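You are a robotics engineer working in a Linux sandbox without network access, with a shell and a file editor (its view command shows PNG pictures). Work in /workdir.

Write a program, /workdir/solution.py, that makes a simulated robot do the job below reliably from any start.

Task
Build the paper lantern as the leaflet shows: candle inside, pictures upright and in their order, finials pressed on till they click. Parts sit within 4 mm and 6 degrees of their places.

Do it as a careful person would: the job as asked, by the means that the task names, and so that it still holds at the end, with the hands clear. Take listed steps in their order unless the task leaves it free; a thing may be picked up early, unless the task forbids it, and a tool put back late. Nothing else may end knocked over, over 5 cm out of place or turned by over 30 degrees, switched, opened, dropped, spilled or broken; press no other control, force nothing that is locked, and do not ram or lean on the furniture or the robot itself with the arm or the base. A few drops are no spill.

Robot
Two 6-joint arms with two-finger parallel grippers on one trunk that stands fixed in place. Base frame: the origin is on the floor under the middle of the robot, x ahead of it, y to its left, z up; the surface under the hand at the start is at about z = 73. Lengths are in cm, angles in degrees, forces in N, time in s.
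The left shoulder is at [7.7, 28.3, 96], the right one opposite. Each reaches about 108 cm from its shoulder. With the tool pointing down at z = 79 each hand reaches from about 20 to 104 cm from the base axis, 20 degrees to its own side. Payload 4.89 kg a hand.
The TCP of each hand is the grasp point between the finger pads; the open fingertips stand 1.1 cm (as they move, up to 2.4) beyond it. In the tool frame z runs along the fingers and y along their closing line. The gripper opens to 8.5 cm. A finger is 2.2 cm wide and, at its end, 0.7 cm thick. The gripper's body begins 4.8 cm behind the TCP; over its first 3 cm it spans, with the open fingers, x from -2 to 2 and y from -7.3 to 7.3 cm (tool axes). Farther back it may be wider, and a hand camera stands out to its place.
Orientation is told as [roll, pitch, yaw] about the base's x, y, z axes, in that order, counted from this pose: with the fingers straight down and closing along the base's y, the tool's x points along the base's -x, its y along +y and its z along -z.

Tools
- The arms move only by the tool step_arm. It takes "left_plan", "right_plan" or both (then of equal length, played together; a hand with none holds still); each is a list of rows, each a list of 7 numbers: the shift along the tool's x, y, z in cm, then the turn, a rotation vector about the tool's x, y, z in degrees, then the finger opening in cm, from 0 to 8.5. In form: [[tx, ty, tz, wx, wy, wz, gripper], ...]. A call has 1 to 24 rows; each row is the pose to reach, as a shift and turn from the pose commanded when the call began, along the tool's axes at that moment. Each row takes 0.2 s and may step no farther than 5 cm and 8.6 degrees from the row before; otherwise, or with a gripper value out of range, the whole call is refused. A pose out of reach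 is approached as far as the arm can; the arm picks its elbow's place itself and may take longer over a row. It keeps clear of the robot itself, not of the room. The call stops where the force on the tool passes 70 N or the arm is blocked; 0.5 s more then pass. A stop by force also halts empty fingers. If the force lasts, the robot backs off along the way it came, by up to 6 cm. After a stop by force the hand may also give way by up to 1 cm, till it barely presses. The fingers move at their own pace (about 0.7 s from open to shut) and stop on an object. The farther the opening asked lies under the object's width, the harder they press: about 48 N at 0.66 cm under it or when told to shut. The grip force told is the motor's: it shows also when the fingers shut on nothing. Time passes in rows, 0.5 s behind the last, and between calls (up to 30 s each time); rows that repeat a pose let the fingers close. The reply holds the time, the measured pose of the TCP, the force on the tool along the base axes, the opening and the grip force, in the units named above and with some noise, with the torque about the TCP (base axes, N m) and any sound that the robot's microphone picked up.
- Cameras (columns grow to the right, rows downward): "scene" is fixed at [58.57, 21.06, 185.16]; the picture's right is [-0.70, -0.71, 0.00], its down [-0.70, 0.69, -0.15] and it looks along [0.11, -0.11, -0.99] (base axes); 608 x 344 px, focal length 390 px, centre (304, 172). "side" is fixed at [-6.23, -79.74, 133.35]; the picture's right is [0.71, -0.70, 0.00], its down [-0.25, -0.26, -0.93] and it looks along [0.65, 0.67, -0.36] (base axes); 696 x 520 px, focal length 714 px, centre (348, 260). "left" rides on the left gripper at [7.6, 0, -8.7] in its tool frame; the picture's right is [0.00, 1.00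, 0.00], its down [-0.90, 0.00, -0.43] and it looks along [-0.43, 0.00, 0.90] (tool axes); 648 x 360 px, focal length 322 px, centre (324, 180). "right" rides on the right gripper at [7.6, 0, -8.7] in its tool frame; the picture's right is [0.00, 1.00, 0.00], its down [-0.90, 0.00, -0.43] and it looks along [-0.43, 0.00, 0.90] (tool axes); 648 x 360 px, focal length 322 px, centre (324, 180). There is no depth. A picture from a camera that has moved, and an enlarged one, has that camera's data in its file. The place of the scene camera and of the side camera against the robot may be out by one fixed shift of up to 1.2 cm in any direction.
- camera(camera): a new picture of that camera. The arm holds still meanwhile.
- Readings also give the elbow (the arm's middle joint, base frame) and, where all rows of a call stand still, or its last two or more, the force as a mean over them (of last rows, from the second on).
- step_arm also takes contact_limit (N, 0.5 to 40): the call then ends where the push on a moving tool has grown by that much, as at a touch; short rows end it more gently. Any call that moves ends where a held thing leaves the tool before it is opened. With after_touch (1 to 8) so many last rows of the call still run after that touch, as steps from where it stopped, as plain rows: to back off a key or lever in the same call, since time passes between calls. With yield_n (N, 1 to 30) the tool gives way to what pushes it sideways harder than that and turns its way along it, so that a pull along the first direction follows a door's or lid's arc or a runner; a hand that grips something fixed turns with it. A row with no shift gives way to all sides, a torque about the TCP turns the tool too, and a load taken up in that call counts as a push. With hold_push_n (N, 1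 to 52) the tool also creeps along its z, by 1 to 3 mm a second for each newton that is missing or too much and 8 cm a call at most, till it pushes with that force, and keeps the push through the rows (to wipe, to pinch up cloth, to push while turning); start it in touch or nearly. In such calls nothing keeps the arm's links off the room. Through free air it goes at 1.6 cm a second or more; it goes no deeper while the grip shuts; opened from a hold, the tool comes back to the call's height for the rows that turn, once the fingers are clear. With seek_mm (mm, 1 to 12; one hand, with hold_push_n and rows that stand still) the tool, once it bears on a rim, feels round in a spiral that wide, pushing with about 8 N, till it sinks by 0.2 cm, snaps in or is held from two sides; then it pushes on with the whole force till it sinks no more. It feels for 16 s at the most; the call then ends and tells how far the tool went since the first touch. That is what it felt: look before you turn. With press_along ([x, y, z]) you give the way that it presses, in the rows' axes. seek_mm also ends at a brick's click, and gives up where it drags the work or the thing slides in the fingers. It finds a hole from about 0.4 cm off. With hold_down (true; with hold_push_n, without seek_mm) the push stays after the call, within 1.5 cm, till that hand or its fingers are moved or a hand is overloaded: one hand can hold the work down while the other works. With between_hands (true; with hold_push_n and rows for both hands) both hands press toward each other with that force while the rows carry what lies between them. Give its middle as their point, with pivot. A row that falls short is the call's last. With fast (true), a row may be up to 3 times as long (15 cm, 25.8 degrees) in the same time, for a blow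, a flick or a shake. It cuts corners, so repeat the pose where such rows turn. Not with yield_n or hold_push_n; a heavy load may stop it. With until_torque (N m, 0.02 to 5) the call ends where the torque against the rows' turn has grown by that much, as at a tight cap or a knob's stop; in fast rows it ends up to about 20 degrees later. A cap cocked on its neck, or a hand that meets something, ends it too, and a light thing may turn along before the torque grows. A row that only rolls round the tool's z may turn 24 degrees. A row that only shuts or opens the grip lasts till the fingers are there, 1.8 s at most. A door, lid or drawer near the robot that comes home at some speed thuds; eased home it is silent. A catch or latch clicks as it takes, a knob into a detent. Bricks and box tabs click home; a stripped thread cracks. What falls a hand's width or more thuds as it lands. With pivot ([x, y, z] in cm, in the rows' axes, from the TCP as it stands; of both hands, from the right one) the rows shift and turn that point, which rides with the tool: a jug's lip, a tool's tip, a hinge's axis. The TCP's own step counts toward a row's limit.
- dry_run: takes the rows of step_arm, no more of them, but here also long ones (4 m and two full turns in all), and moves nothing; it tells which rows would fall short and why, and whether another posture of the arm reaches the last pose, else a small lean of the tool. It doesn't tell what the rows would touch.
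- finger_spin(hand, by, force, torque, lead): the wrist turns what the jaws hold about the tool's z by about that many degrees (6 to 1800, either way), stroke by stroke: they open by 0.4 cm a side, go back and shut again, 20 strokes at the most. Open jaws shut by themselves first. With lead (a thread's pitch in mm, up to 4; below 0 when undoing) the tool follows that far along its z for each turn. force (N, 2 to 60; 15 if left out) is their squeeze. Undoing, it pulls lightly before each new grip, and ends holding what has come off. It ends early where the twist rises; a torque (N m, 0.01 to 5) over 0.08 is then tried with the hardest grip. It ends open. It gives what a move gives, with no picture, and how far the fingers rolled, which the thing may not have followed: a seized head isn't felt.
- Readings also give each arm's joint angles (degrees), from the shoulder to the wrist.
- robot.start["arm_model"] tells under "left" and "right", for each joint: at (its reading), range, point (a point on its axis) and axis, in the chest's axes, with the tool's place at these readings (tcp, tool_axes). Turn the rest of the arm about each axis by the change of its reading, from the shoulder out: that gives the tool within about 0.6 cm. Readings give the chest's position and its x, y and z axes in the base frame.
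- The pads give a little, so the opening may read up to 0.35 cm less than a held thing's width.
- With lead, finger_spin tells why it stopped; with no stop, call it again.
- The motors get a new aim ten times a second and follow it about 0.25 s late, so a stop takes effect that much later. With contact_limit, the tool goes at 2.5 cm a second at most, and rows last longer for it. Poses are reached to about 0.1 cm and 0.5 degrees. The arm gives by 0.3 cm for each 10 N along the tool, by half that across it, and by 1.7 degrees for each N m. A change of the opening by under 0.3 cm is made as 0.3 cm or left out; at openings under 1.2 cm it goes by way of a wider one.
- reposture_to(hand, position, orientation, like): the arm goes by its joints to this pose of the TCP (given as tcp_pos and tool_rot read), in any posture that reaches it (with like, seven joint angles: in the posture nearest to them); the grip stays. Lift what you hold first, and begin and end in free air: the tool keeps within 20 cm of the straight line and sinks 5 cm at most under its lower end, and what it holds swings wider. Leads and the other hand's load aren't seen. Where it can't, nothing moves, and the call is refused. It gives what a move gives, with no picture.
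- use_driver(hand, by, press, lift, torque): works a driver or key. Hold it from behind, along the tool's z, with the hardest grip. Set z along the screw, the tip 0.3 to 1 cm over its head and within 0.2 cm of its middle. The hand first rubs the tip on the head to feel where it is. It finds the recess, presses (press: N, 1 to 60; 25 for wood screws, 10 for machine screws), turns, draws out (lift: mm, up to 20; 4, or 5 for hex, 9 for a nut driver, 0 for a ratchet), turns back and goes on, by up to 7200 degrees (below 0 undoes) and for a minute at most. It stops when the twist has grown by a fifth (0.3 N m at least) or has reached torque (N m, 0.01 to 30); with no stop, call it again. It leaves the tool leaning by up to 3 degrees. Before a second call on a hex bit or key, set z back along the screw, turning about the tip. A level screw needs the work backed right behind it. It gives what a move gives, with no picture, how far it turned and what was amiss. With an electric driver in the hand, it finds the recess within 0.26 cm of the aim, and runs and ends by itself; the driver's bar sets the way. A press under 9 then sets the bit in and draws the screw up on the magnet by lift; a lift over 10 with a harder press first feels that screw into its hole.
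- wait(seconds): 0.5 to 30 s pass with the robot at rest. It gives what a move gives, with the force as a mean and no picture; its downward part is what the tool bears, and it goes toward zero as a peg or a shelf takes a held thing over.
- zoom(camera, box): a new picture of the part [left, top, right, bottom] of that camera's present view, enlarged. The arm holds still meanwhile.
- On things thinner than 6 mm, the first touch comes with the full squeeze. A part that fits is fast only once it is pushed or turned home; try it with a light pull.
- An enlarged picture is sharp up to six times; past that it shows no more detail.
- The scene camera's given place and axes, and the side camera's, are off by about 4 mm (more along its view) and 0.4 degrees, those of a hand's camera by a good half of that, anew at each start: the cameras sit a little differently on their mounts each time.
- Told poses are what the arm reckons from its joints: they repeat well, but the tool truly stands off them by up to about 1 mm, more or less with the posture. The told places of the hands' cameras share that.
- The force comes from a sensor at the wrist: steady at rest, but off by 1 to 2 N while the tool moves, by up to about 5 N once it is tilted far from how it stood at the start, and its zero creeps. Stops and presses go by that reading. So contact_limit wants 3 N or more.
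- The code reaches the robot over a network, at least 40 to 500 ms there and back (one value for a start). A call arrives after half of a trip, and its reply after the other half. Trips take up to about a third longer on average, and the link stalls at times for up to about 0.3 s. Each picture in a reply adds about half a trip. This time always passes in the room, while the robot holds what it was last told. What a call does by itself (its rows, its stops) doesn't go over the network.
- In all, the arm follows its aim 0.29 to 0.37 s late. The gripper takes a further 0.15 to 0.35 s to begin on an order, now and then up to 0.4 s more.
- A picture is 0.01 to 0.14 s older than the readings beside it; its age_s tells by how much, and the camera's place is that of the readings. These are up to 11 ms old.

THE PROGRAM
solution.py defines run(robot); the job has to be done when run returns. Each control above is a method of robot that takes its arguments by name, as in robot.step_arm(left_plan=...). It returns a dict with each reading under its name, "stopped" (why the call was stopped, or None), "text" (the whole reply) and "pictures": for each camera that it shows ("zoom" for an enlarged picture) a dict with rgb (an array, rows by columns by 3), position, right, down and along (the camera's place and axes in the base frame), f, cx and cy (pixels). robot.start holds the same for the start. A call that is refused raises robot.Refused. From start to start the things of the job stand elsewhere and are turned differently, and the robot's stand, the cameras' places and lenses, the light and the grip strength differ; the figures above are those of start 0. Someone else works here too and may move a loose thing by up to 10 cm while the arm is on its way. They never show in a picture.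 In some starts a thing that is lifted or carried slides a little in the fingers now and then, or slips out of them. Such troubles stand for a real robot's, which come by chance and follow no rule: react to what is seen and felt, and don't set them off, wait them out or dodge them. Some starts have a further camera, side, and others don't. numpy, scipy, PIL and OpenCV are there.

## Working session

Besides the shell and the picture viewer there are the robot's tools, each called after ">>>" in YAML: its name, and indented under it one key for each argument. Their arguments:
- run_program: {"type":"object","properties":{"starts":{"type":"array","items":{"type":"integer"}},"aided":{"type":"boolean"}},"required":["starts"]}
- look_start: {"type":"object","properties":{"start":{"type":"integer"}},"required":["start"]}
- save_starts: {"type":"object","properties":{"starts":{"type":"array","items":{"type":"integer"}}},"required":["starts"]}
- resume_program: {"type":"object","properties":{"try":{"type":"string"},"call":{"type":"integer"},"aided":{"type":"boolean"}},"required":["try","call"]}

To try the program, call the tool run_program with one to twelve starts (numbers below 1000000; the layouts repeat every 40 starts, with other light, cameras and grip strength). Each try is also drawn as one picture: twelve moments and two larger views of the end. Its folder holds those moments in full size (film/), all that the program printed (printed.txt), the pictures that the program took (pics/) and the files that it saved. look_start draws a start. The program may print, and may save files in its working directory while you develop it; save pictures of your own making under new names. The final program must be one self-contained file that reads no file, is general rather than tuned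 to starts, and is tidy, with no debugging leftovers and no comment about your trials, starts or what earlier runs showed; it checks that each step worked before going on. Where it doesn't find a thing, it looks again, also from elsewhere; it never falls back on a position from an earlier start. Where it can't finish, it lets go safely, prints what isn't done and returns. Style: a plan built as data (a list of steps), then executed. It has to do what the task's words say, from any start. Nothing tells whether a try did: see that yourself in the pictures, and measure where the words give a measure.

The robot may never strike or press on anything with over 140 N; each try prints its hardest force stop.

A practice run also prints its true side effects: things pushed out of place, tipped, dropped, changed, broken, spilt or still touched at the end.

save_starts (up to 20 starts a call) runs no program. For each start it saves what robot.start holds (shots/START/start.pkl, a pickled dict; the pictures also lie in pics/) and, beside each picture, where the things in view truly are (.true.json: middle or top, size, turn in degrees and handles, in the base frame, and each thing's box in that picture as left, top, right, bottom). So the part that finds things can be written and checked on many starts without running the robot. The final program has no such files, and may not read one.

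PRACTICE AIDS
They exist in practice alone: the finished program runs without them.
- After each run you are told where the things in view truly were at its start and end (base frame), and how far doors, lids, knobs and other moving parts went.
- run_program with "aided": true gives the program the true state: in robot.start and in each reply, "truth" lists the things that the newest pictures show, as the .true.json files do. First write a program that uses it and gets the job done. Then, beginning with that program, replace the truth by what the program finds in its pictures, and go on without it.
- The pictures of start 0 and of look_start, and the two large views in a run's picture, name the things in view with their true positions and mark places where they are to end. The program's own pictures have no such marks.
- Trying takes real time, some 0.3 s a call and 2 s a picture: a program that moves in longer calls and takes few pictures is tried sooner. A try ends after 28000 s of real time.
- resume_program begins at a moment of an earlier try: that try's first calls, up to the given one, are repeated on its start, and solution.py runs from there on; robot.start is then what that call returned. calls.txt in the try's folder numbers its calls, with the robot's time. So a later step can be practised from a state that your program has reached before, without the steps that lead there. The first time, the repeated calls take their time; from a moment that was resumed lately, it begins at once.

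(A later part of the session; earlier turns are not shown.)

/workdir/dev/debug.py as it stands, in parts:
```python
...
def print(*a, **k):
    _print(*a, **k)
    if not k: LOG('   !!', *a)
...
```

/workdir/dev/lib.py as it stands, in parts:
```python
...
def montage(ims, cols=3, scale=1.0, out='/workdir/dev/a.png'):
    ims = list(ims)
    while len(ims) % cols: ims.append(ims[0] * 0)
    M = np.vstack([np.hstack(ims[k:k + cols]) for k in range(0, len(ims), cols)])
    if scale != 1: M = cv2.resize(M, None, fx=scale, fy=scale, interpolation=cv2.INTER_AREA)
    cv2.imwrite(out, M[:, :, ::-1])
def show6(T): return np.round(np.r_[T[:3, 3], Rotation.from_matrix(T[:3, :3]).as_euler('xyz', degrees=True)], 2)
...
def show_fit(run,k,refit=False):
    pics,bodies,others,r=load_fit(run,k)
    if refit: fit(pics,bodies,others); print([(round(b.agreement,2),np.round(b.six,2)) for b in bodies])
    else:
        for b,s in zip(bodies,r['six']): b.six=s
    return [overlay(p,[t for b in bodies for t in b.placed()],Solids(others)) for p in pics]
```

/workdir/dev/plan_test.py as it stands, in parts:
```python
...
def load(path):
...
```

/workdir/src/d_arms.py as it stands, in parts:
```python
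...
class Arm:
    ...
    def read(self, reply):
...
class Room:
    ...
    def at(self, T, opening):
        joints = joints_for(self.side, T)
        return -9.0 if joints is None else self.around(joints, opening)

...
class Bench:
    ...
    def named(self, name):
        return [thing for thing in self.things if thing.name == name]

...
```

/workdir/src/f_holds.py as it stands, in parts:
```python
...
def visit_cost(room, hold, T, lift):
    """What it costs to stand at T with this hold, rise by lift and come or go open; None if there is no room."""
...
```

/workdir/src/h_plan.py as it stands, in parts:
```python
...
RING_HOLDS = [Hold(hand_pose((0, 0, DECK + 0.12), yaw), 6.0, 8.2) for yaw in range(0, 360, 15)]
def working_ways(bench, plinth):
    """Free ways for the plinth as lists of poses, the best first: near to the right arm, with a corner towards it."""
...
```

```bash
cd /workdir; cat src/h_plan.py; cat dev/debug.py; cat dev/lg.sh; cat dev/build.sh
```

```text
# ---------------------------------------------------------------- the steps of the leaflet

RING_HOLDS = [Hold(hand_pose((0, 0, DECK + 0.12), yaw), 6.0, 8.2) for yaw in range(0, 360, 15)]


def working_ways(bench, plinth):
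    """Free ways for the plinth as lists of poses, the best first: near to the right arm, with a corner towards it."""
    shoulder = apply(MIRROR["right"], SHOULDER)
    around = Solids(bench.besides([plinth]))
    panels = Solids([thing for thing in bench.things if thing.shape is PANEL])
    rim = np.array([(*point, 0.3) for point in PLINTH.edges[:, :3]]) - [0, 0, 0.6, 0]
    places = []
    for x, y in itertools.product(np.arange(bench.front + 10, plinth.T[0, 3] + 3), plinth.T[1, 3] + np.arange(-16, 12)):
        radial = math.degrees(math.atan2(y - shoulder[1], x - shoulder[0]))
        twist = (radial - yaw_of(plinth.T)) % 90 - 45
        T = upright((x, y, plinth.T[2, 3]), yaw_of(plinth.T) + twist)
        if panels.gap(np.array([[x, y, TABLE + 8, 0]])) > 15 and around.gap(moved_balls(T, rim)) > 1.5:
            places.append((math.hypot(x - shoulder[0], y - shoulder[1]) + 0.1 * apart(plinth.T, T)[0], T))
    margin = min(around.gap(moved_balls(plinth.T, rim)), 1.0) - 0.2
    for _, T in sorted(places, key=lambda place: place[0]):
        for shifted, turned in ((0.5, 0.5), (0.6, 0), (1, 0), (0, 1)):
            via = plinth.T @ nudge(difference(plinth.T, T) * np.repeat((shifted, turned), 3))
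            way = between(plinth.T, via, 0.7) + between(via, T, 0.7)
            if all(around.gap(moved_balls(at, rim)) > margin for at in way):
                yield way
                break


def set_plinth(bench):
    """Slides the plinth by its ring to where both hands reach over the lantern."""
    plinth = bench.named("plinth")[0]
    bench.built = [plinth]
    for _ in range(4):
        ways = list(itertools.islice(working_ways(bench, plinth), 6))
        ends = [way[-1] for way in ways]
        move = choose_move(bench, plinth, dict(enumerate(ends[:1])), 3, RING_HOLDS, bench.arms[::-1]) or \
            choose_move(bench, plinth, dict(enumerate(ends)), 3, RING_HOLDS, bench.arms[::-1])
        if move is None or (apart(plinth.T, ends[0])[0] < 2 and apart(plinth.T, ends[0])[1] < 8):
            return
        arm = move.arm
        try:
            grip(bench, arm, plinth, move.hold)
            hand = inverse(plinth.T) @ arm.aim
            arm.play([T @ hand for T in between(plinth.T, ways[move.turn][0], 0.7) + ways[move.turn]])
            let_go(arm, move.hold)
            level_lantern(bench)
            if not look_again(bench, arm, plinth):
                raise Lost("the plinth has not followed the fingers")
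            return
        except Lost as lost:
            print(f"{lost}: looking for it")
            arm.line(raised(arm.aim, 6), WIDE_OPEN, step=1.5)
            level_lantern(bench)
            if not find_lantern(bench, arm):
                raise Trouble("the plinth was not found") from lost
    raise Trouble("the plinth keeps getting away")


def free_corner(bench, height):
    """Of the plinth's corners that have no part at this height yet, the one farthest from the left arm."""
    towards = apply(inverse(bench.built[0].T), apply(MIRROR["left"], SHOULDER))
    taken = [apply(inverse(bench.built[0].T), thing.T[:3, 3]) for thing in bench.built]
    free = [(x, y, height) for x, y in CORNERS if all(np.linalg.norm(place - (x, y, height)) > 1 for place in taken)]
    return pose(max(free, key=lambda place: np.linalg.norm(towards - place)))


def side(bench, number):
    """The sides of the plinth counted anticlockwise from above, from the side of the first panel."""
    plinth, sides = bench.built[0], [turn(Z, 90 * k) @ pose(PITCH * Y) for k in range(4)]
    panels = [thing for thing in bench.built if thing.shape is PANEL]
    if panels:
        towards = apply(inverse(plinth.T), panels[0].T[:3, 3])
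        first = max(range(4), key=lambda k: sides[k][:3, 3] @ towards)
    else:
        towards = apply(inverse(plinth.T), apply(MIRROR["right"], SHOULDER))
        first = min(range(4), key=lambda k: (sides[k][:3, 3] + sides[k - 1][:3, 3]) @ towards)
    return sides[(first + number) % 4]


RIM = DECK + POST_TOP - TENON
PIN_LENGTH = PIN_TOP - POST_TOP


def groove_seat(bench, number, height):
    return Seat(bench.built[0], raised(side(bench, number), height), HALF_TURNS, RIM - height, RIM - height + PIN_LENGTH)


def fit_holder(bench):
    install(bench, "holder", Seat(bench.built[0], pose(DECK * Z), ANY_TURN, 0.7), bench.arms)


def fit_candle(bench):
    install(bench, "candle", Seat(bench.named("holder")[0], pose(0.6 * Z), ANY_TURN, 1.6), bench.arms)


def fit_post(bench):
    install(bench, "post", Seat(bench.built[0], free_corner(bench, DECK - TENON), QUARTER_TURNS, TENON), bench.arms)


def fit_panel(bench, name, number):
    install(bench, name + " panel", groove_seat(bench, number, DECK), bench.arms[::-1])


def fit_strip(bench, number):
    install(bench, "strip", groove_seat(bench, number, DECK + PANEL_HEIGHT), bench.arms[::-1])


def fit_frame(bench):
    install(bench, "frame", Seat(bench.built[0], pose(RIM * Z), QUARTER_TURNS, PIN_LENGTH), bench.arms[::-1])


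def fit_finial(bench):
    finial, arm = install(bench, "finial", Seat(bench.built[0], free_corner(bench, RIM + 1), ANY_TURN, PIN_LENGTH - 1), bench.arms)
    if not (arm.snapped or press_home(bench, finial)):
        print("a finial was pressed on, but was not heard to click")


def fit_lid(bench):
    install(bench, "lid", Seat(bench.built[0], pose((RIM + 1 - LID_PLUG) * Z), ANY_TURN, LID_PLUG, 1.0), bench.arms)


PLAN = [
    ("find the parts", survey, ()),
    ("set the plinth within reach", set_plinth, ()),
    ("holder into the ring", fit_holder, ()),
    ("candle into the holder", fit_candle, ()),
    *[(f"post {k + 1}", fit_post, ()) for k in range(4)],
    *[(f"{name} panel", fit_panel, (name, -k)) for k, name in enumerate(("bamboo", "chrysanthemum", "orchid", "plum"))],
    *[(f"lattice strip {k + 1}", fit_strip, (-k,)) for k in range(4)],
    ("top frame", fit_frame, ()),
    *[(f"finial {k + 1}", fit_finial, ()) for k in range(4)],
    ("lid", fit_lid, ()),
]


def clear_hands(bench):
    """Puts back what a hand still holds, and takes both hands away from the work."""
    for arm in sorted(bench.arms, key=lambda arm: arm.held is not None):
        try:
            if arm.held:
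                put_back(bench, arm)
            bench.park(arm)
        except (Trouble, bench.robot.Refused) as trouble:
            print(f"while clearing the {arm.side} hand: {trouble}")
            if arm.held:
                arm.rise(-25, step=0.5, contact_limit=4)
                let_go(arm, arm.hold)
            arm.rise(8, step=0.5, contact_limit=8)


def run(robot):
    bench = Bench(robot)
    for number, (name, step, arguments) in enumerate(PLAN):
        try:
            step(bench, *arguments)
        except (Trouble, robot.Refused) as trouble:
            print(f"stopped at '{name}': {trouble}")
            print("not done: " + ", ".join(name for name, _, _ in PLAN[number:]))
            break
    else:
        print("the lantern is built")
    clear_hands(bench)


# ======================= development harness
import pickle, sys, time as _time, traceback
np.set_printoptions(suppress=True, linewidth=200)
class Spy:
    def __init__(s, robot): s.r, s.start, s.calls, s.pics = robot, robot.start, 0, 0; s.Refused = robot.Refused; s.quiet = False
    def __getattr__(s, name):
        f = getattr(s.r, name)
        def g(**kw):
            s.calls += 1
            out = f(**kw)
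            if 'clock' in out: s.clock = out['clock']
            if name == 'step_arm' and not s.quiet:
                t = out['text']; extra = [l for l in t.split('\n') if l and not l.startswith(('left_', 'right_', 'clock', 'chest')) and 'joints allow' not in l]
                side = 'left' if 'left_plan' in kw else 'right'
                LOG(f"   #{s.calls} {side[0]} n={len(kw[side+'_plan'])} g={kw[side+'_plan'][-1][6]:.1f} {dict((k,v) for k,v in kw.items() if 'plan' not in k) or ''} -> {out[side+'_tcp_pos']} {out[side+'_tool_rot']} o={out[side+'_opening']} F={out[side+'_wrist_force']} {(out['stopped'] or '')[:60]} {' '.join(l for l in extra if l != out['stopped'] and not l.startswith('stopped in row'))[:300]}")
            return out
        return g
_log = open('log.txt', 'w') if __name__ != 'offline' else None
def LOG(*a): print(*a, file=_log, flush=True)
def show6(T): return np.round(np.r_[T[:3, 3], Rotation.from_matrix(T[:3, :3]).as_euler('xyz', degrees=True)], 2)
_count = [0]
_picture = Bench.picture
def picture(self, arm, *a, **k):
    p = _picture(self, arm, *a, **k); self.robot.pics += 1; p.number = self.robot.pics; return p
Bench.picture = picture
def pack(p): return dict(side=p.arm.side, mount=p.arm.mount.copy(), balls=p.balls.astype(np.float32), focal=p.focal, centre=p.centre, hand=p.hand, number=p.number)
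SHAPES = {id(v): k for k, v in list(globals().items()) if isinstance(v, Shape)}
def packt(t): return (t.name, SHAPES.get(id(t.shape)) or t.shape.solids, t.T.copy())
_fit = fit
_recs = open('fits.pkl', 'wb') if __name__ != 'offline' else None
QUIET = [False]
def fit(pictures, bodies, others):
    rec = dict(pics=[pack(p) for p in pictures], bodies=[([packt(t) for t in b.things], b.origin.copy(), b.spread, b.search) for b in bodies], others=[packt(t) for t in others])
    quiet = QUIET[0]; QUIET[0] = True
    _fit(pictures, bodies, others); QUIET[0] = quiet
    if quiet: return
    _count[0] += 1; rec['id'] = _count[0]; rec['six'] = [b.six.copy() for b in bodies]; pickle.dump(rec, _recs); _recs.flush()
    LOG(f"   fit{_count[0]} {[p.number for p in pictures]} " + ' | '.join(f"{b.things[0].name}{'+' * (len(b.things) > 1)} {b.agreement:.2f} {np.round(b.six, 2)}" for b in bodies))
_calibrate = calibrate
def calibrate(pictures, plinth, others):
    QUIET[0] = True; m = _calibrate(pictures, plinth, others); QUIET[0] = False
    LOG('   calib', np.round(m, 3), [np.round(difference(np.eye(4), a.mount), 2) for a in {p.arm: 0 for p in pictures}], show6(plinth.T)); return m
_likely = likely_places
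def likely_places(pictures, things, known, area, *a):
    t = _time.process_time(); out = _likely(pictures, things, known, area, *a)
    pickle.dump(dict(id=0, likely=things[0].name, pics=[pack(p) for p in pictures], known=[packt(t) for t in known], area=area), _recs)
    LOG('   likely', SHAPES.get(id(things[0].shape)), [p.number for p in pictures], ' '.join(f"({T[0,3]:.1f},{T[1,3]:.1f},{yaw_of(T):.0f}):{m:.2f}" for T, m in out), f"{_time.process_time()-t:.1f}s"); return out

import warnings; warnings.filterwarnings('ignore', message='Gimbal')
_choose = choose_move
def choose_move(bench, part, *a):
    t = _time.process_time(); m = _choose(bench, part, *a)
    if sys._getframe(1).f_code.co_name != 'lay_elsewhere' or len(a[2]) > len(HOLDS.get(part.shape, [])): LOG('   move', part.name, m and (round(m.cost, 2), m.arm.side, show6(m.hold.T @ FINGERS_DOWN), m.turn), f"{_time.process_time()-t:.1f}s")
    return m
_lower = lower
def lower(arm, seat, offset):
    r = _lower(arm, seat, offset); LOG(f'   lower {arm.held.name} left {r:.2f} {offset}'); return r
_print = print
def print(*a, **k):
    _print(*a, **k)
    if not k: LOG('   !!', *a)
_hover = hover
def hover(arm, T):
    c = arm.robot.calls; arm.robot.quiet = True
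    try: _hover(arm, T)
    finally: arm.robot.quiet = False
    LOG(f'   hover {arm.robot.calls - c} calls', np.round(difference(T, arm.held.T), 2))
def dump(bench, k):
    d = dict(things=[packt(t) for t in bench.things], bounds=[packt(t) for t in bench.bounds], built=[bench.things.index(t) for t in bench.built],
             mounts=[a.mount for a in bench.arms], jaws=[a.jaws for a in bench.arms], step=k, calls=bench.robot.calls,
             rest={n: v for n, v in vars(bench).items() if n in ('front', 'back')})
    pickle.dump(d, open(f'state{k}.pkl', 'wb'))
def unpackt(t): return Thing(t[0], globals()[t[1]] if isinstance(t[1], str) else Shape(t[1]), rigid(t[2]))
def restore(bench, path):
    d = pickle.load(open(path, 'rb'))
    bench.things = [unpackt(t) for t in d['things']]; bench.bounds = [unpackt(t) for t in d['bounds']]; bench.built = [bench.things[i] for i in d['built']]
    for a, m, j in zip(bench.arms, d['mounts'], d['jaws']): a.mount, a.jaws = m, j
    vars(bench).update(d['rest']); bench.robot.calls = d['calls']; return d['step']
RESUME, STOP = None, 99
_run, _init = run, Bench.__init__
def run(robot):
    t = _time.time(); spy = Spy(robot); spy.clock = 0
    if RESUME: spy.start = robot.wait(seconds=0.5)
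    first = pickle.load(open(RESUME, 'rb'))['step'] if RESUME else 0
    def init(self, r):
        _init(self, r)
        if RESUME: restore(self, RESUME); spy.calls += 1
    Bench.__init__ = init
    def wrap(k, name, step):
        def g(bench, *args):
            dump(bench, k); LOG(f"== {k} {name} call {spy.calls} t={spy.clock:.0f} real={_time.time()-t:.0f}")
            try: step(bench, *args)
            except Exception as e:
                LOG(traceback.format_exc()); raise
            dump(bench, k + 1)
        return g
    PLAN[:] = [(name, wrap(k, name, step), args) for k, (name, step, args) in enumerate(PLAN)][first:STOP]
    _run(spy); LOG(f"== end call {spy.calls} t={spy.clock:.0f} real={_time.time()-t:.0f}")
#!/bin/bash
# lg.sh RUN STEP [lines] : the log of one step, compact
awk -v s="== $2 " 'index($0,s)==1{p=1;print;next} /^== /{if(p)exit} p' /workdir/runs/$1/log.txt | sed 's/np.float64//g; s/array//g; s/  */ /g; s/\[ /[/g; s/ \]/]/g; s/'"'"'contact_limit'"'"': /cl/; s/stopped in row //; s/, /,/g' | cut -c1-${4:-170} | head -${3:-200}
#!/bin/bash
# usage: build.sh [extra files appended after the harness]
cd /workdir; cat src/[a-z]_*.py "$@" > solution.py; python -m py_compile solution.py && rm -rf __pycache__ && wc -l solution.py
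```

```bash
cd /workdir; dev/lg.sh 018_start85 19 75 190
```

```text
== 19 finial 3 call 500 t=1019 real=1983
 move finial None 0.0s
 move finial None 0.0s
 move finial ((1.74),'left',([-1.87,-0.7 ,1.1 ,-90. ,0. ,90.]),1) 0.1s
 #501 r n=17 g=8.5 -> [49.96,-47.92,113.24] [-0.3,-0.1,0.1] o=8.53 F=[0.6,0.5,-0.6] 
 #502 l n=11 g=6.5 -> [72.34,57.27,82.66] [-0.3,-0.1,80.9] o=6.51 F=[-0.8,-1.7,-1.2] 
 fit176 [160] finial 1.00 [-0.14 -0.16 0.01 0. 0. -1.49]
 fit177 [160] finial 0.75 [-0.22 -0.13 0. 0. 0. 2.]
 #504 l n=3 g=4.0 -> [72.24,57.19,82.66] [-0.3,-0.2,79.8] o=3.99 F=[-0.7,-1.7,-0.9] 
 #505 l n=18 g=4.0 {cl7} -> [72.27,57.22,76.17] [-0.3,-0.2,79.8] o=3.99 F=[-0.9,-1.6,-0.7] 
 fit178 [161] finial 0.97 [0.02 0.05 0.02 0. 0. -0.02]
 #507 l n=2 g=0.0 -> [72.27,57.23,76.18] [-0.3,-0.2,79.8] o=2.39 F=[-1.0,-1.8,-0.9] 
 #508 l n=9 g=0.0 {cl15} -> [72.22,57.2,80.14] [-0.3,-0.2,79.8] o=2.39 F=[-0.7,-1.9,-1.9] 
 #509 l n=15 g=0.0 -> [69.76,50.43,80.15] [-0.3,-0.4,-29.6] o=2.39 F=[-0.8,-1.8,-1.5] 
 #510 l n=1 g=0.0 -> [69.76,50.43,80.14] [-0.3,-0.4,-29.6] o=2.39 F=[-0.7,-1.2,-1.6] 
 #511 l n=18 g=0.0 {cl4} -> [69.8,50.45,76.16] [-0.2,-0.4,-29.6] o=2.39 F=[-0.6,-1.2,0.1] 18 (left hand): the force on the tool changed 
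 #512 l n=2 g=4.0 -> [69.8,50.45,76.16] [-0.3,-0.4,-29.6] o=3.99 F=[-0.7,-1.1,-0.3] 
 #513 l n=5 g=4.0 -> [69.76,50.45,82.67] [-0.2,-0.4,-29.6] o=3.99 F=[-1.1,-2.2,-1.2] 
 move finial ((1.1),'left',([-1.87,0. ,2.45,0. ,60. ,180.]),240) 0.4s
 move finial None 0.0s
 #514 l n=14 g=6.5 -> [68.08,46.11,81.78] [-0.1,-30.1,60.1] o=6.51 F=[0.2,-1.6,-1.6] 
 fit179 [162] finial 0.98 [-0.01 0.23 0.01 0. 0. -0.14]
 fit180 [162] finial 0.59 [-0.13 0.07 0. 0. 0. 12.88]
 #516 l n=3 g=4.0 -> [68.03,46.33,81.81] [-0.1,-30.0,60.0] o=3.99 F=[0.5,-2.1,-1.1] 
 #517 l n=18 g=4.0 {cl7} -> [69.44,48.59,77.45] [-0.2,-30.1,60.1] o=3.99 F=[0.5,-1.1,0.1] 16 (left hand): the force on the tool changed 
 #518 l n=5 g=4.0 -> [68.1,46.32,81.78] [-0.1,-30.0,60.0] o=3.99 F=[0.0,-1.7,-1.9] 
 !! the finial is not between the fingers: looking for it
 #519 l n=2 g=4.0 -> [68.1,46.33,81.78] [-0.1,-30.0,60.0] o=3.99 F=[-0.1,-2.0,-1.7] 
 #520 r n=2 g=8.5 -> [49.93,-48.0,113.21] [-0.3,-0.1,0.1] o=8.53 F=[-0.5,1.0,-2.6] 
 #521 l n=10 g=8.5 -> [70.3,58.25,90.69] [-0.3,25.6,90.0] o=8.53 F=[-1.5,-1.9,-2.0] 
 fit181 [163] finial 0.95 [-0.02 -0.03 0. 0. 0. 0.27]
 fit182 [163] finial 0.73 [-0.01 0. -0. 0. 0. -0.13]
 move finial ((1.1),'left',([-1.87,0. ,2.45,0. ,60. ,180.]),240) 0.4s
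 move finial None 0.0s
 #523 l n=10 g=6.5 -> [68.07,46.31,81.77] [0.1,-30.0,60.1] o=6.51 F=[0.1,-1.2,-1.1] 
 fit183 [164] finial 0.97 [0.01 0.01 0.01 0. 0. -0.29]
 fit184 [164] finial 0.70 [0.33 0.54 0.01 0. 0. -2.65]
 #525 l n=3 g=4.0 -> [68.07,46.32,81.77] [0.1,-29.9,60.1] o=4.03 F=[0.0,-1.3,-0.7] 
 #526 l n=18 g=4.0 {cl7} -> [69.47,48.59,77.45] [0.0,-30.0,60.2] o=4.03 F=[0.2,-1.2,0.5] 16 (left hand): the force on the tool changed 
 #527 l n=5 g=4.0 -> [68.08,46.29,81.78] [0.1,-29.9,60.1] o=4.03 F=[0.2,-1.6,-1.4] 
 !! the finial is not between the fingers: looking for it
 #528 l n=2 g=4.0 -> [68.09,46.29,81.78] [0.1,-29.9,60.1] o=4.03 F=[0.1,-1.4,-0.8] 
 #529 r n=2 g=8.5 -> [49.94,-47.97,113.22] [-0.3,-0.1,0.1] o=8.53 F=[0.0,0.2,-1.7] 
 #530 l n=10 g=8.5 -> [70.28,58.22,90.72] [-0.1,25.5,90.1] o=8.53 F=[-1.4,-1.6,-1.8] 
 fit185 [165] finial 0.96 [-0.03 -0.02 0. 0. 0. 0.32]
 fit186 [165] finial 0.76 [-0.02 0.01 -0. 0. 0. -0.12]
 move finial ((1.1),'left',([-1.87,0. ,2.45,0. ,60. ,180.]),240) 0.4s
 move finial None 0.0s
 #532 l n=10 g=6.5 -> [68.06,46.27,81.78] [0.1,-29.9,60.0] o=6.51 F=[0.0,-1.8,-1.5] 
 fit187 [166] finial 1.00 [0.02 0.03 0.01 0. 0. -0.3]
 fit188 [166] finial 0.69 [0.34 0.56 0.01 0. 0. -1.45]
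 #534 l n=3 g=4.0 -> [68.09,46.42,81.78] [0.1,-29.9,60.0] o=4.03 F=[-0.2,-1.8,-1.0] 
 #535 l n=18 g=4.0 {cl7} -> [69.52,48.66,77.4] [-0.1,-29.9,60.1] o=4.03 F=[0.3,-1.5,1.1] 16 (left hand): the force on the tool changed 
 #536 l n=5 g=4.0 -> [68.07,46.39,81.75] [-0.1,-30.0,60.0] o=4.03 F=[0.0,-2.0,-1.4] 
 !! the finial is not between the fingers: looking for it
 #537 l n=2 g=4.0 -> [68.07,46.4,81.75] [-0.1,-30.0,60.0] o=4.03 F=[-0.1,-1.8,-1.1] 
 #538 r n=2 g=8.5 -> [49.94,-47.97,113.22] [-0.3,-0.1,0.1] o=8.53 F=[-0.2,0.6,-0.7] 
 #539 l n=10 g=8.5 -> [70.34,58.24,90.79] [-0.1,25.7,90.1] o=8.53 F=[-1.3,-2.3,-1.5] 
 fit189 [167] finial 0.95 [-0.01 -0.04 0. 0. 0. 0.33]
 fit190 [167] finial 0.76 [0. -0. -0. 0. 0. -0.43]
 move finial ((1.1),'left',([-1.87,0. ,2.45,0. ,60. ,180.]),240) 0.4s
 move finial None 0.0s
 #541 l n=10 g=6.5 -> [68.12,46.32,81.84] [0.1,-30.1,60.2] o=6.51 F=[-0.1,-0.7,-1.9] 
 fit191 [168] finial 1.00 [0.03 0.02 0.01 0. 0. -0.26]
 fit192 [168] finial 0.56 [-0.08 -0.14 0. 0. 0. 2.37]
 #543 l n=3 g=4.0 -> [68.11,46.33,81.83] [0.1,-30.0,59.7] o=4.03 F=[0.0,-1.2,-1.9] 
 #544 l n=18 g=4.0 {cl7} -> [69.44,48.64,77.37] [0.0,-30.1,59.8] o=4.03 F=[0.1,-1.3,-0.1] 16 (left hand): the force on the tool changed 
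 #545 l n=5 g=4.0 -> [68.09,46.36,81.85] [0.1,-30.0,59.7] o=4.03 F=[0.3,-2.0,-1.0] 
 !! the finial is not between the fingers: looking for it
 #546 l n=2 g=4.0 -> [68.09,46.36,81.85] [0.1,-30.0,59.7] o=4.03 F=[0.3,-2.2,-1.0] 
 #547 r n=2 g=8.5 -> [49.94,-47.97,113.22] [-0.3,-0.1,0.1] o=8.53 F=[-0.1,0.6,-1.1] 
 #548 l n=10 g=8.5 -> [70.31,58.2,90.82] [-0.1,25.5,89.7] o=8.53 F=[-1.2,-2.2,-1.2] 
 fit193 [169] finial 0.95 [-0.03 -0.03 0. 0. 0. 0.26]
 fit194 [169] finial 0.77 [-0.02 -0. -0. 0. 0. -0.2]
 move finial ((1.1),'left',([-1.87,0. ,2.45,0. ,60. ,180.]),240) 0.4s
```

```bash
cd /workdir; cat dev/lib.py dev/plan_test.py; ls runs | tail -30; ls runs/018_start85 | head -50
```

```text
import glob, pickle, sys, time
for f in sorted(glob.glob('/workdir/src/[a-z]_*.py')):
    exec(compile(open(f).read(), f, 'exec'), globals())
class FakeArm:
    def __init__(s, side): s.side = side; s.mount = np.eye(4)
def load_old(path, arms=None):
    arms = arms or {s: FakeArm(s) for s in ('left', 'right')}
    out = []
    for c in pickle.load(open(path, 'rb')):
        b = moved_balls(pose(c['tp'], c['tR']), hand_balls(min(8.5, c['opening'])))
        out.append(Picture(arms[c['side']], c, c['tp'], b))
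    return out, arms
def overlay(pic, things, others=None, gamma=0.7):
    im = np.ascontiguousarray((255 * (pic.rgb / 255) ** gamma).astype(np.uint8))
    t = Trace(pic, things, others or Solids([]), 0.2)
    if t.count:
        off, clear = t.peaks(0.05)
        for uv, o, c in zip(pic.pixels(t.points), off, clear):
            good = c > 0.25 and abs(o) < max(0.06, 0.9 * t.grain)
            cv2.circle(im, (int((uv[0] - .5) * 16), int((uv[1] - .5) * 16)), 20, (0, 255, 0) if good else (255, 0, 0), -1, cv2.LINE_AA, 4)
    return im
def montage(ims, cols=3, scale=1.0, out='/workdir/dev/a.png'):
    ims = list(ims)
    while len(ims) % cols: ims.append(ims[0] * 0)
    M = np.vstack([np.hstack(ims[k:k + cols]) for k in range(0, len(ims), cols)])
    if scale != 1: M = cv2.resize(M, None, fx=scale, fy=scale, interpolation=cv2.INTER_AREA)
    cv2.imwrite(out, M[:, :, ::-1])
def show6(T): return np.round(np.r_[T[:3, 3], Rotation.from_matrix(T[:3, :3]).as_euler('xyz', degrees=True)], 2)
np.set_printoptions(suppress=True, linewidth=200)
def rect(p,T,a,b,k,st=None):
    U,V=np.meshgrid(np.arange(a[0],a[1],1/k),np.arange(b[1],b[0],-1/k))
    im=np.ascontiguousarray((255*(p.colours(apply(T,np.dstack([U,V,0*U])))/255.)**0.7).astype(np.uint8))
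    st=st or (0.5 if k>60 else 1 if k>25 else 5)
    for x in np.arange(math.ceil(a[0]/st)*st,a[1],st): cv2.line(im,(int((x-a[0])*k),0),(int((x-a[0])*k),im.shape[0]),(255,0,0)); cv2.putText(im,f"{x:g}",(int((x-a[0])*k)+2,12),0,.4,(255,0,0))
    for y in np.arange(math.ceil(b[0]/st)*st,b[1],st): cv2.line(im,(0,int((b[1]-y)*k)),(im.shape[1],int((b[1]-y)*k)),(255,0,0)); cv2.putText(im,f"{y:g}",(2,int((b[1]-y)*k)-2),0,.4,(255,0,0))
    return im
def start_pics(n):
    s=pickle.load(open(f'/workdir/shots/{n}/start.pkl','rb')); out=[]
    for side in ('left','right'):
        T=pose(s[side+'_tcp_pos'],Rotation.from_euler('xyz',s[side+'_tool_rot'],degrees=True).as_matrix())@FINGERS_DOWN
        out.append(Picture(FakeArm(side),s['pictures'][side],T[:3,3],moved_balls(T,hand_balls(8.5))))
    return out
def unpackt(t): return Thing(t[0], globals()[t[1]] if isinstance(t[1], str) else Shape(t[1]), t[2].copy())
def records(run):
    out=[]
    with open(f'/workdir/runs/{run}/fits.pkl','rb') as f:
        try:
            while True: out.append(pickle.load(f))
        except Exception: pass
    return out
def picfiles(run):
    return sorted(f for f in glob.glob(f'/workdir/runs/{run}/pics/*') if not f.endswith('json') and '/000_' not in f)
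def unpackp(run,d,arms):
    p=Picture.__new__(Picture); a=arms.setdefault(d['side'],FakeArm(d['side'])); a.mount=d['mount']
    p.arm,p.balls,p.shift,p.focal,p.centre,p.hand,p.number=a,d['balls'].astype(float),np.zeros(3),d['focal'],d['centre'],d['hand'],d['number']
    p.rgb=cv2.imread(picfiles(run)[d['number']-1])[:,:,::-1].astype(np.float32); return p
def load_fit(run,k):
    r=[x for x in records(run) if x['id']==k][0]; arms={}
    pics=[unpackp(run,d,arms) for d in r['pics']]
    bodies=[Body([unpackt(t) for t in b[0]],b[1],b[2],b[3]) for b in r['bodies']]
    return pics,bodies,[unpackt(t) for t in r['others']],r
def show_fit(run,k,refit=False):
    pics,bodies,others,r=load_fit(run,k)
    if refit: fit(pics,bodies,others); print([(round(b.agreement,2),np.round(b.six,2)) for b in bodies])
    else:
        for b,s in zip(bodies,r['six']): b.six=s
    return [overlay(p,[t for b in bodies for t in b.placed()],Solids(others)) for p in pics]
"""kinematic dry run of the planner on saved worlds: plan_test.py [-v] state files"""
__name__='offline'
exec(open('/workdir/dev/lib.py').read())
class FakeRobot:
    class Refused(Exception): pass
    def __init__(s):
        s.T={k:PARKED[k].copy() for k in PARKED}; s.g={k:8.5 for k in PARKED}; s.calls=0; s.rows=0; s.q={}; s.start=s.reply(); s.width=0
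    def reply(s):
        r={'stopped':None,'text':'heard: snap'}
        for k in s.T:
            q=joints_for(k,s.T[k])
            if q is None: print('   !! out of range',k,show6(s.T[k])); q=s.q[k]
            s.q[k]=q
            r.update({k+'_tcp_pos':s.T[k][:3,3],k+'_tool_rot':Rotation.from_matrix((s.T[k]@FINGERS_DOWN)[:3,:3]).as_euler('xyz',degrees=True),k+'_joint angles':np.insert(q,2,0),k+'_opening':s.g[k],k+'_wrist_force':[0,0,0]})
        return r
    def step_arm(s,**kw):
        k='left' if 'left_plan' in kw else 'right'; rows=kw[k+'_plan']; s.calls+=1; s.rows+=len(rows)+2.5
        P=[np.eye(4)]+[nudge(r[:6]) for r in rows]
        for a,b in zip(P,P[1:]): assert apart(a,b)[0]<5 and apart(a,b)[1]<8.6,apart(a,b)
        s.T[k]=s.T[k]@P[-1]; s.g[k]=rows[-1][6] or s.width; return s.reply()
def fit(pictures,bodies,others):
    for b in bodies: b.agreement=1
Bench.picture=lambda *a,**k:None
_g=grip
def grip(bench,arm,part,hold):
    bench.robot.width=hold.width; _g(bench,arm,part,hold)
_j=join
def join(bench,part,seat,m):
    if V: print('   move',part.name,(round(m.cost,2),m.arm.side,show6(m.hold.T@FINGERS_DOWN),m.turn))
    COSTS.append(f'{m.arm.side[0]}{m.cost:.1f}'); _j(bench,part,seat,m)
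_l=lay_elsewhere
def lay_elsewhere(*a): t=time.time(); _l(*a); COSTS.append(f'LAY({time.time()-t:.0f}s)')
_d=Room.detour
def detour(*a): t=time.time(); r=_d(*a); COSTS.append(f'DETOUR({r and len(r)},{time.time()-t:.0f}s)'); return r
Room.detour=detour
V='-v' in sys.argv; COSTS=[]
import warnings; warnings.filterwarnings('ignore')
def load(path):
    d=pickle.load(open(path,'rb')); r=FakeRobot(); b=Bench(r)
    b.things=[unpackt(t) for t in d['things']]; b.bounds=[unpackt(t) for t in d['bounds']]; b.built=[b.things[i] for i in d['built']]
    for t in b.things: t.T=rigid(t.T)
    vars(b).update(d['rest'])
    if not b.back:
        b.back=b.named('stand')[0].T[0,3]+5; b.front=59.2 if b.back<100 else 64.2
        b.things=[t for t in b.things if not (t.name=='finial' and abs(t.T[1,3]-24.43)<0.1)]
        for t in b.named('bin'): t.shape.solids[0,2]+=0.65; t.shape.solids[0,5]+=0.65
    return b,d['step']
def go(b,first):
    COSTS.clear()
    for name,step,args in PLAN[first:]:
        t=time.time()
        try: step(b,*args)
        except Trouble as e: COSTS.append(f'TROUBLE {name}: {e}'); break
        if V: print(name,f'{time.time()-t:.1f}s',b.robot.calls,show6(b.built[-1].T))
    return b
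for path in [a for a in sys.argv[1:] if a.endswith('pkl')]:
    t=time.time(); b=go(*load(path)); print(path.split('/')[-2],show6(b.built[0].T)[[0,1,5]],' '.join(COSTS),f'{b.robot.rows*0.2:.0f}s cpu {time.time()-t:.0f}s',flush=True)
016_start65
016_start67
016_start71
016_start73
016_start76
016_start78
017_start42
017_start44
017_start48
017_start50
017_start53
017_start59
017_start65
017_start67
017_start71
017_start73
017_start76
017_start78
018_start80
018_start81
018_start83
018_start85
018_start86
018_start87
018_start89
018_start91
018_start92
018_start94
018_start95
018_start96
calls.txt
film
film.png
fits.pkl
log.txt
pics
printed.txt
solution.py
state0.pkl
state1.pkl
state10.pkl
state11.pkl
state12.pkl
state13.pkl
state14.pkl
state15.pkl
state16.pkl
state17.pkl
state18.pkl
state19.pkl
state2.pkl
state3.pkl
state4.pkl
state5.pkl
state6.pkl
state7.pkl
state8.pkl
state9.pkl
```

```bash
cd /workdir; cat > dev/t30.py <<'E'
exec(open('/workdir/dev/lib.py').read())
run='018_start85'
ims=[]
for k in (179,181,183): ims+=show_fit(run,k)
ims=[cv2.resize(i,(648,360)) for i in ims]
f=sorted(glob.glob(f'/workdir/runs/{run}/film/*'))
print(f)
ims.append(cv2.resize(cv2.imread(f[-1])[:,:,::-1],(648,360)))
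montage(ims,2)
d=pickle.load(open(f'/workdir/runs/{run}/state19.pkl','rb'))
for t in d['things']:
    if t[0] in('stand','finial','bin','lid'): print(t[0],show6(t[2]))
E
python dev/t30.py; grep -n "^517\|^ *517\|#517" runs/018_start85/calls.txt | cut -c1-400
```

```text
['/workdir/runs/018_start85/film/00_0s.png', '/workdir/runs/018_start85/film/01_42s.png', '/workdir/runs/018_start85/film/02_102s.png', '/workdir/runs/018_start85/film/03_132s.png', '/workdir/runs/018_start85/film/04_193s.png', '/workdir/runs/018_start85/film/05_278s.png', '/workdir/runs/018_start85/film/06_390s.png', '/workdir/runs/018_start85/film/07_541s.png', '/workdir/runs/018_start85/film/08_748s.png', '/workdir/runs/018_start85/film/09_877s.png', '/workdir/runs/018_start85/film/10_1030s.png', '/workdir/runs/018_start85/film/11_1196s.png']
stand [92.15 48.2  73.03  0.    0.    6.18]
bin [0. 0. 0. 0. 0. 0.]
lid [76.42 38.72 73.43  0.    0.    0.  ]
finial [ 74.11   1.71  94.03   0.     0.   -65.88]
finial [  75.3    12.64   94.03    0.      0.   -111.63]
finial [71.43 58.22 74.29  8.96 90.    0.  ]
finial [ 68.45  34.14  74.32 178.11  90.     0.  ]
517:517 1066.7 s step_arm<sys>:0: UserWarning: Gimbal lock detected. Setting third angle to zero since it is not possible to uniquely determine all angles.
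```

View /workdir/dev/a.png

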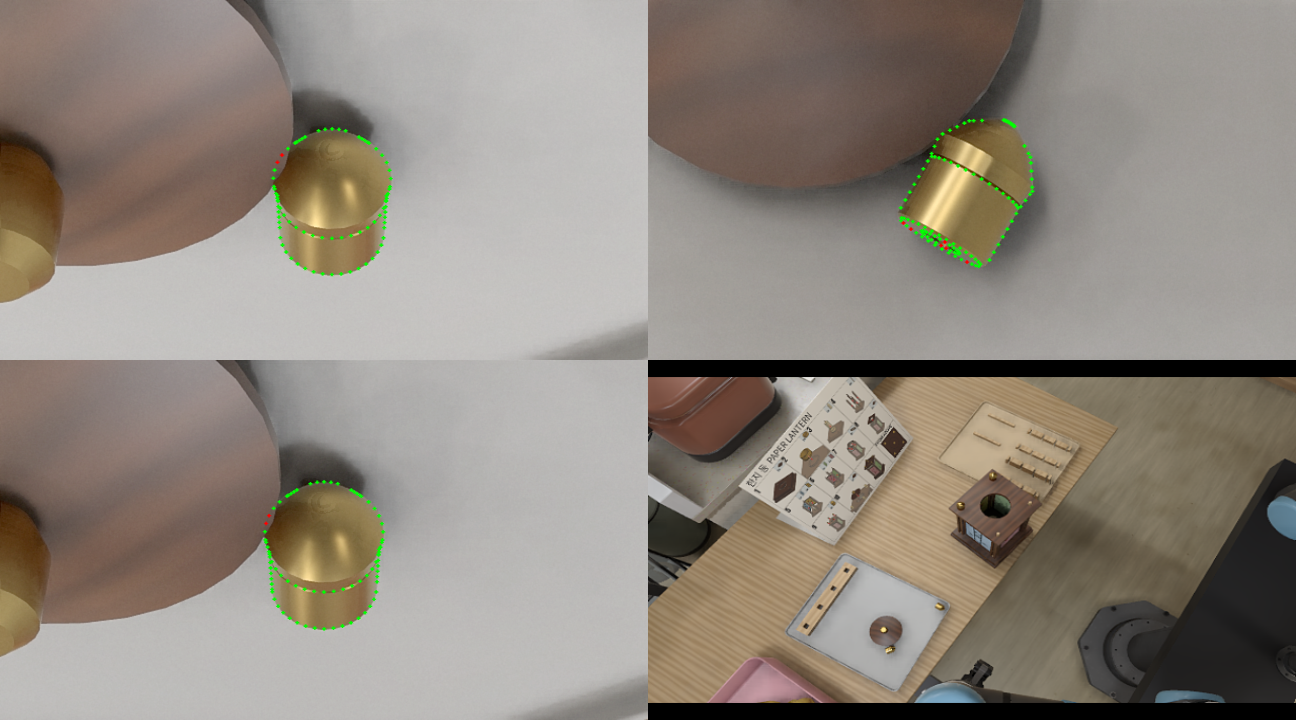

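```bash
cd /workdir; for r in runs/01[678]_start*; do awk -v r=$(basename $r) '/^== /{s=$2" "$3" "$4} /held thing left|thud/{print r, s, substr($0,1,110), (index($0,"thud")?"THUD":"")} /!!/{ if(!(r s $0 in seen)){seen[r s $0]=1; print r, s, $0}}' $r/log.txt; done | grep -v "lantern is built" | sed 's/  */ /g; s/.contact_limit.: /cl/' | cut -c1-170
```

```text
016_start42 18 finial 2 #477 l n=2 g=4.0 -> [76.14, 19.13, 96.15] [-0.4, 61.8, 70.1] o=4.03 F=[1.0, -1.0, -0.1] heard: thud THUD
016_start42 18 finial 2 !! the finial has not stayed in its seat: looking for it
016_start42 18 finial 2 #525 l n=5 g=4.0 -> [70.04, 20.02, 96.26] [-1.1, -59.6, -34.1] o=4.13 F=[1.7, 1.9, -2.4] stopped in row 4 
016_start42 20 finial 4 !! stopped at 'finial 4': there is no way to bring the finial to its seat
016_start42 20 finial 4 !! not done: finial 4, lid
016_start44 4 post 1 !! stopped at 'post 1': the post could not be lined up with its seat
016_start44 4 post 1 !! not done: post 1, post 2, post 3, post 4, bamboo panel, chrysanthemum panel, orchid panel, plum panel, lattice strip 1, lattice strip 2, lattice s
016_start44 4 post 1 !! while clearing the left hand: the left hand has no clear way
016_start48 0 find the !! stopped at 'find the parts': not found: candle
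016_start48 0 find the !! not done: find the parts, set the plinth within reach, holder into the ring, candle into the holder, post 1, post 2, post 3, post 4, bamboo pane
016_start50 2 holder into #59 l n=10 g=0.0 {cl15} -> [75.02, 12.96, 80.12] [0.1, -12.0, -20.1] o=3.28 F=[-0.3, -0.5, - 
016_start50 2 holder into !! the holder has left the fingers: looking for it
016_start50 2 holder into #72 l n=9 g=0.0 {cl15} -> [75.0, 12.99, 79.52] [0.0, -12.0, -19.9] o=1.68 F=[0.2, -0.6, 0.1] 
016_start50 15 lattice strip #424 r n=10 g=0.0 {cl15} -> [67.67, -48.2, 80.73] [0.1, 0.0, 87.9] o=0.0 F=[-0.4, -0.7, -0.5 
016_start50 15 lattice strip !! the strip has left the fingers: looking for it
016_start50 15 lattice strip !! stopped at 'lattice strip 4': not found: strip
016_start50 15 lattice strip !! not done: lattice strip 4, top frame, finial 1, finial 2, finial 3, finial 4, lid
016_start53 1 set the !! the plinth is not between the fingers: looking for it
016_start53 17 finial 1 !! the finial has not stayed in its seat: looking for it
016_start53 17 finial 1 !! stopped at 'finial 1': the finial could not be lined up with its seat
016_start53 17 finial 1 !! not done: finial 1, finial 2, finial 3, finial 4, lid
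016_start59 1 set the !! the plinth is not between the fingers: looking for it
016_start59 19 finial 3 #524 l n=5 g=4.0 -> [55.24, -5.3, 95.33] [2.3, -71.7, -32.8] o=4.09 F=[1.5, 1.4, -0.9] stopped in row 5 (l THUD
016_start59 20 finial 4 !! stopped at 'finial 4': there is no way to bring the finial to its seat
016_start59 20 finial 4 !! not done: finial 4, lid
016_start65 17 finial 1 #451 l n=5 g=4.0 -> [81.4, -11.97, 96.84] [1.1, 56.9, 96.7] o=4.1 F=[0.8, 0.2, -2.2] stopped in row 5 (lef 
016_start65 18 finial 2 !! the finial is not between the fingers: looking for it
016_start65 18 finial 2 !! stopped at 'finial 2': the plinth was not found
016_start65 18 finial 2 !! not done: finial 2, finial 3, finial 4, lid
016_start67 19 finial 3 !! stopped at 'finial 3': there is no way to bring the finial to its seat
016_start67 19 finial 3 !! not done: finial 3, finial 4, lid
016_start71 8 bamboo panel !! the bamboo panel is not between the fingers: looking for it
016_start71 8 bamboo panel !! stopped at 'bamboo panel': not found: bamboo panel
016_start71 8 bamboo panel !! not done: bamboo panel, chrysanthemum panel, orchid panel, plum panel, lattice strip 1, lattice strip 2, lattice strip 3, lattice strip 4, t
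016_start73 17 finial 1 #548 l n=5 g=4.0 -> [70.7, -8.86, 96.35] [-2.7, -62.3, 19.2] o=4.13 F=[0.5, 0.4, -1.5] stopped in row 5 (l 
016_start73 17 finial 1 !! the finial has not stayed in its seat: looking for it
016_start73 17 finial 1 !! the finial is not where it was: looking for it
016_start73 17 finial 1 !! stopped at 'finial 1': not found: finial
016_start73 17 finial 1 !! not done: finial 1, finial 2, finial 3, finial 4, lid
016_start76 17 finial 1 !! the finial is not between the fingers: looking for it
016_start76 18 finial 2 #493 l n=5 g=4.0 -> [81.39, 6.16, 96.06] [-0.8, -62.5, -46.8] o=4.16 F=[1.4, -0.8, -4.5] stopped in row 5 
016_start76 19 finial 3 !! the finial was not gripped: looking for it
016_start76 19 finial 3 !! the finial is not between the fingers: looking for it
016_start76 19 finial 3 !! stopped at 'finial 3': there is no way to bring the finial to its seat
016_start76 19 finial 3 !! not done: finial 3, finial 4, lid
016_start78 17 finial 1 !! the finial has not stayed in its seat: looking for it
016_start78 17 finial 1 !! the finial is not between the fingers: looking for it
016_start78 17 finial 1 !! stopped at 'finial 1': the finial keeps getting away
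016_start78 17 finial 1 !! not done: finial 1, finial 2, finial 3, finial 4, lid
017_start44 16 top frame #432 r n=17 g=0.0 -> [73.54, 3.14, 104.16] [-0.1, -0.4, -7.7] o=0.0 F=[0.2, 0.1, 0.1] stopped in row 14 (r 
017_start44 16 top frame !! the frame has left the fingers: looking for it
017_start44 16 top frame !! stopped at 'top frame': not found: frame
017_start44 16 top frame !! not done: top frame, finial 1, finial 2, finial 3, finial 4, lid
017_start50 18 finial 2 !! the finial is not between the fingers: looking for it
017_start50 19 finial 3 !! the finial is not as it was: looking for it
017_start50 19 finial 3 #518 l n=9 g=0.0 {cl15} -> [67.22, 8.9, 80.35] [-0.3, 0.2, -142.6] o=0.0 F=[-0.4, 0.1, 0.1] 
017_start50 19 finial 3 !! the finial has left the fingers: looking for it
017_start59 2 holder into !! the holder is not as it was: looking for it
017_start65 17 finial 1 !! the finial is not between the fingers: looking for it
017_start65 17 finial 1 !! the finial is not as it was: looking for it
017_start67 16 top frame #411 r n=9 g=0.0 {cl15} -> [88.68, -19.08, 80.62] [-0.2, 0.0, 8.0] o=1.73 F=[-1.3, -0.1, -0. 
017_start67 16 top frame !! the frame has left the fingers: looking for it
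017_start67 20 finial 4 !! stopped at 'finial 4': there is no way to bring the finial to its seat
017_start67 20 finial 4 !! not done: finial 4, lid
017_start71 0 find the !! stopped at 'find the parts': not found: finial
017_start71 0 find the !! not done: find the parts, set the plinth within reach, holder into the ring, candle into the holder, post 1, post 2, post 3, post 4, bamboo pane
017_start73 17 finial 1 !! the finial is not between the fingers: looking for it
017_start78 18 finial 2 #468 l n=9 g=0.0 {cl15} -> [85.35, 55.6, 78.46] [0.5, 29.9, 119.4] o=0.0 F=[0.5, -1.1, -0.8] 
017_start78 18 finial 2 !! the finial has left the fingers: looking for it
017_start78 19 finial 3 !! the finial is not as it was: looking for it
018_start85 19 finial 3 !! the finial is not between the fingers: looking for it
018_start85 19 finial 3 !! stopped at 'finial 3': the finial keeps getting away
018_start85 19 finial 3 !! not done: finial 3, finial 4, lid
018_start89 20 finial 4 !! the finial is not as it was: looking for it
018_start91 16 top frame #434 r n=17 g=0.0 -> [83.04, -41.88, 92.94] [-0.1, 0.0, -8.3] o=0.0 F=[-0.7, -0.4, -0.6] stopped in row 4 
018_start91 16 top frame !! the frame has left the fingers: looking for it
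018_start92 13 lattice strip #350 r n=10 g=0.0 {cl15} -> [74.25, -47.16, 81.18] [0.0, 0.1, 91.1] o=0.0 F=[0.2, -0.3, -0.1 
018_start92 13 lattice strip !! the strip has left the fingers: looking for it
018_start94 8 bamboo panel !! stopped at 'bamboo panel': there is no way to bring the bamboo panel to its seat
018_start94 8 bamboo panel !! not done: bamboo panel, chrysanthemum panel, orchid panel, plum panel, lattice strip 1, lattice strip 2, lattice strip 3, lattice strip 4, t
018_start95 1 set the !! the plinth is not between the fingers: looking for it
018_start95 15 lattice strip #398 r n=14 g=0.0 -> [65.0, -17.83, 100.49] [-0.5, 0.2, 81.2] o=0.0 F=[0.0, -0.5, 0.7] stopped in row 6 (r THUD
018_start95 15 lattice strip !! the strip has left the fingers: looking for it
018_start95 15 lattice strip !! stopped at 'lattice strip 4': not found: strip
018_start95 15 lattice strip !! not done: lattice strip 4, top frame, finial 1, finial 2, finial 3, finial 4, lid
```

```bash
cd /workdir; cat > dev/t31.py <<'E'
import sys; sys.argv=['x']
exec(open('/workdir/dev/plan_test.py').read())
b,_=load('/workdir/runs/018_start94/state1.pkl')
for t in b.things: 
    if t.name not in('post','strip'): print(t.name,show6(t.T))
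print(b.front,b.back)
pl=b.named('plinth')[0]
ways=list(itertools.islice(working_ways(b,pl),6)); print(len(ways),[show6(w[-1]) for w in ways])
for arm in b.arms:
    room=b.room(arm,[pl],alone=True)
    print(arm.side,[visit_cost(room,h,pl.T@h.T,4) and round(visit_cost(room,h,pl.T@h.T,4),1) for h in RING_HOLDS])
    print([round(room.at(pl.T@h.T,8.2),2) for h in RING_HOLDS])
E
python dev/t31.py; cp runs/018_start94/film/00_0s.png dev/a.png
```

```text
plinth [89.41  4.1  72.9   0.    0.   15.9 ]
stand [97.19 35.53 72.87  0.    0.   -0.18]
rack [ 74.72 -21.4   73.01   0.     0.   -16.36]
chrysanthemum panel [ 74.72 -21.4   73.41   0.     0.    73.64]
plum panel [ 78.56 -22.53  73.41   0.     0.    73.64]
bamboo panel [ 82.4  -23.66  73.41   0.     0.    73.64]
orchid panel [ 86.23 -24.78  73.41   0.     0.    73.64]
frame [ 92.39 -38.3   74.32   0.     0.   -15.76]
bin [0. 0. 0. 0. 0. 0.]
lid [80.27 28.04 73.37  0.    0.    0.  ]
holder [76.85 52.59 72.98  0.    0.    0.  ]
candle [71.97 32.06 73.39  0.    0.    0.  ]
finial [ 85.27  43.77  74.29 -74.72  90.     0.  ]
finial [  89.74   51.88   73.89 -155.31   90.      0.  ]
finial [  89.74   36.11   74.28 -102.67   90.      0.  ]
finial [76.34 17.35 73.89  5.28 90.    0.  ]
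64.2341642357225 102.19488398635582
6 [array([ 74.23,  -0.9 ,  72.9 ,   0.  ,   0.  , -13.94]), array([ 74.23,   0.1 ,  72.9 ,   0.  ,   0.  , -13.32]), array([ 75.23,  -0.9 ,  72.9 ,   0.  ,   0.  , -14.3 ]), array([ 74.23,   1.1 ,  72.9 ,   0.  ,   0.  , -12.72]), array([ 75.23,   0.1 ,  72.9 ,   0.  ,   0.  , -13.7 ]), array([ 74.23,   2.1 ,  72.9 ,   0.  ,   0.  , -12.12])]
left [None, None, None, None, None, None, None, None, None, None, None, None, None, None, None, None, None, None, None, None, None, None, None, None]
[np.float64(3.66), np.float64(3.66), np.float64(3.66), np.float64(3.66), np.float64(3.66), np.float64(3.66), np.float64(3.66), np.float64(3.66), np.float64(3.66), np.float64(3.66), -9.0, np.float64(2.83), np.float64(3.14), np.float64(3.66), np.float64(3.66), np.float64(3.66), np.float64(3.66), np.float64(3.66), np.float64(3.66), np.float64(3.66), np.float64(3.66), np.float64(3.66), np.float64(3.66), np.float64(3.66)]
right [None, None, None, None, None, None, None, None, None, None, None, None, None, None, None, None, None, None, None, None, None, None, None, None]
[-9.0, -9.0, -9.0, -9.0, -9.0, -9.0, -9.0, -9.0, -9.0, -9.0, -9.0, -9.0, -9.0, -9.0, -9.0, -9.0, -9.0, -9.0, -9.0, -9.0, -9.0, -9.0, -9.0, -9.0]
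```

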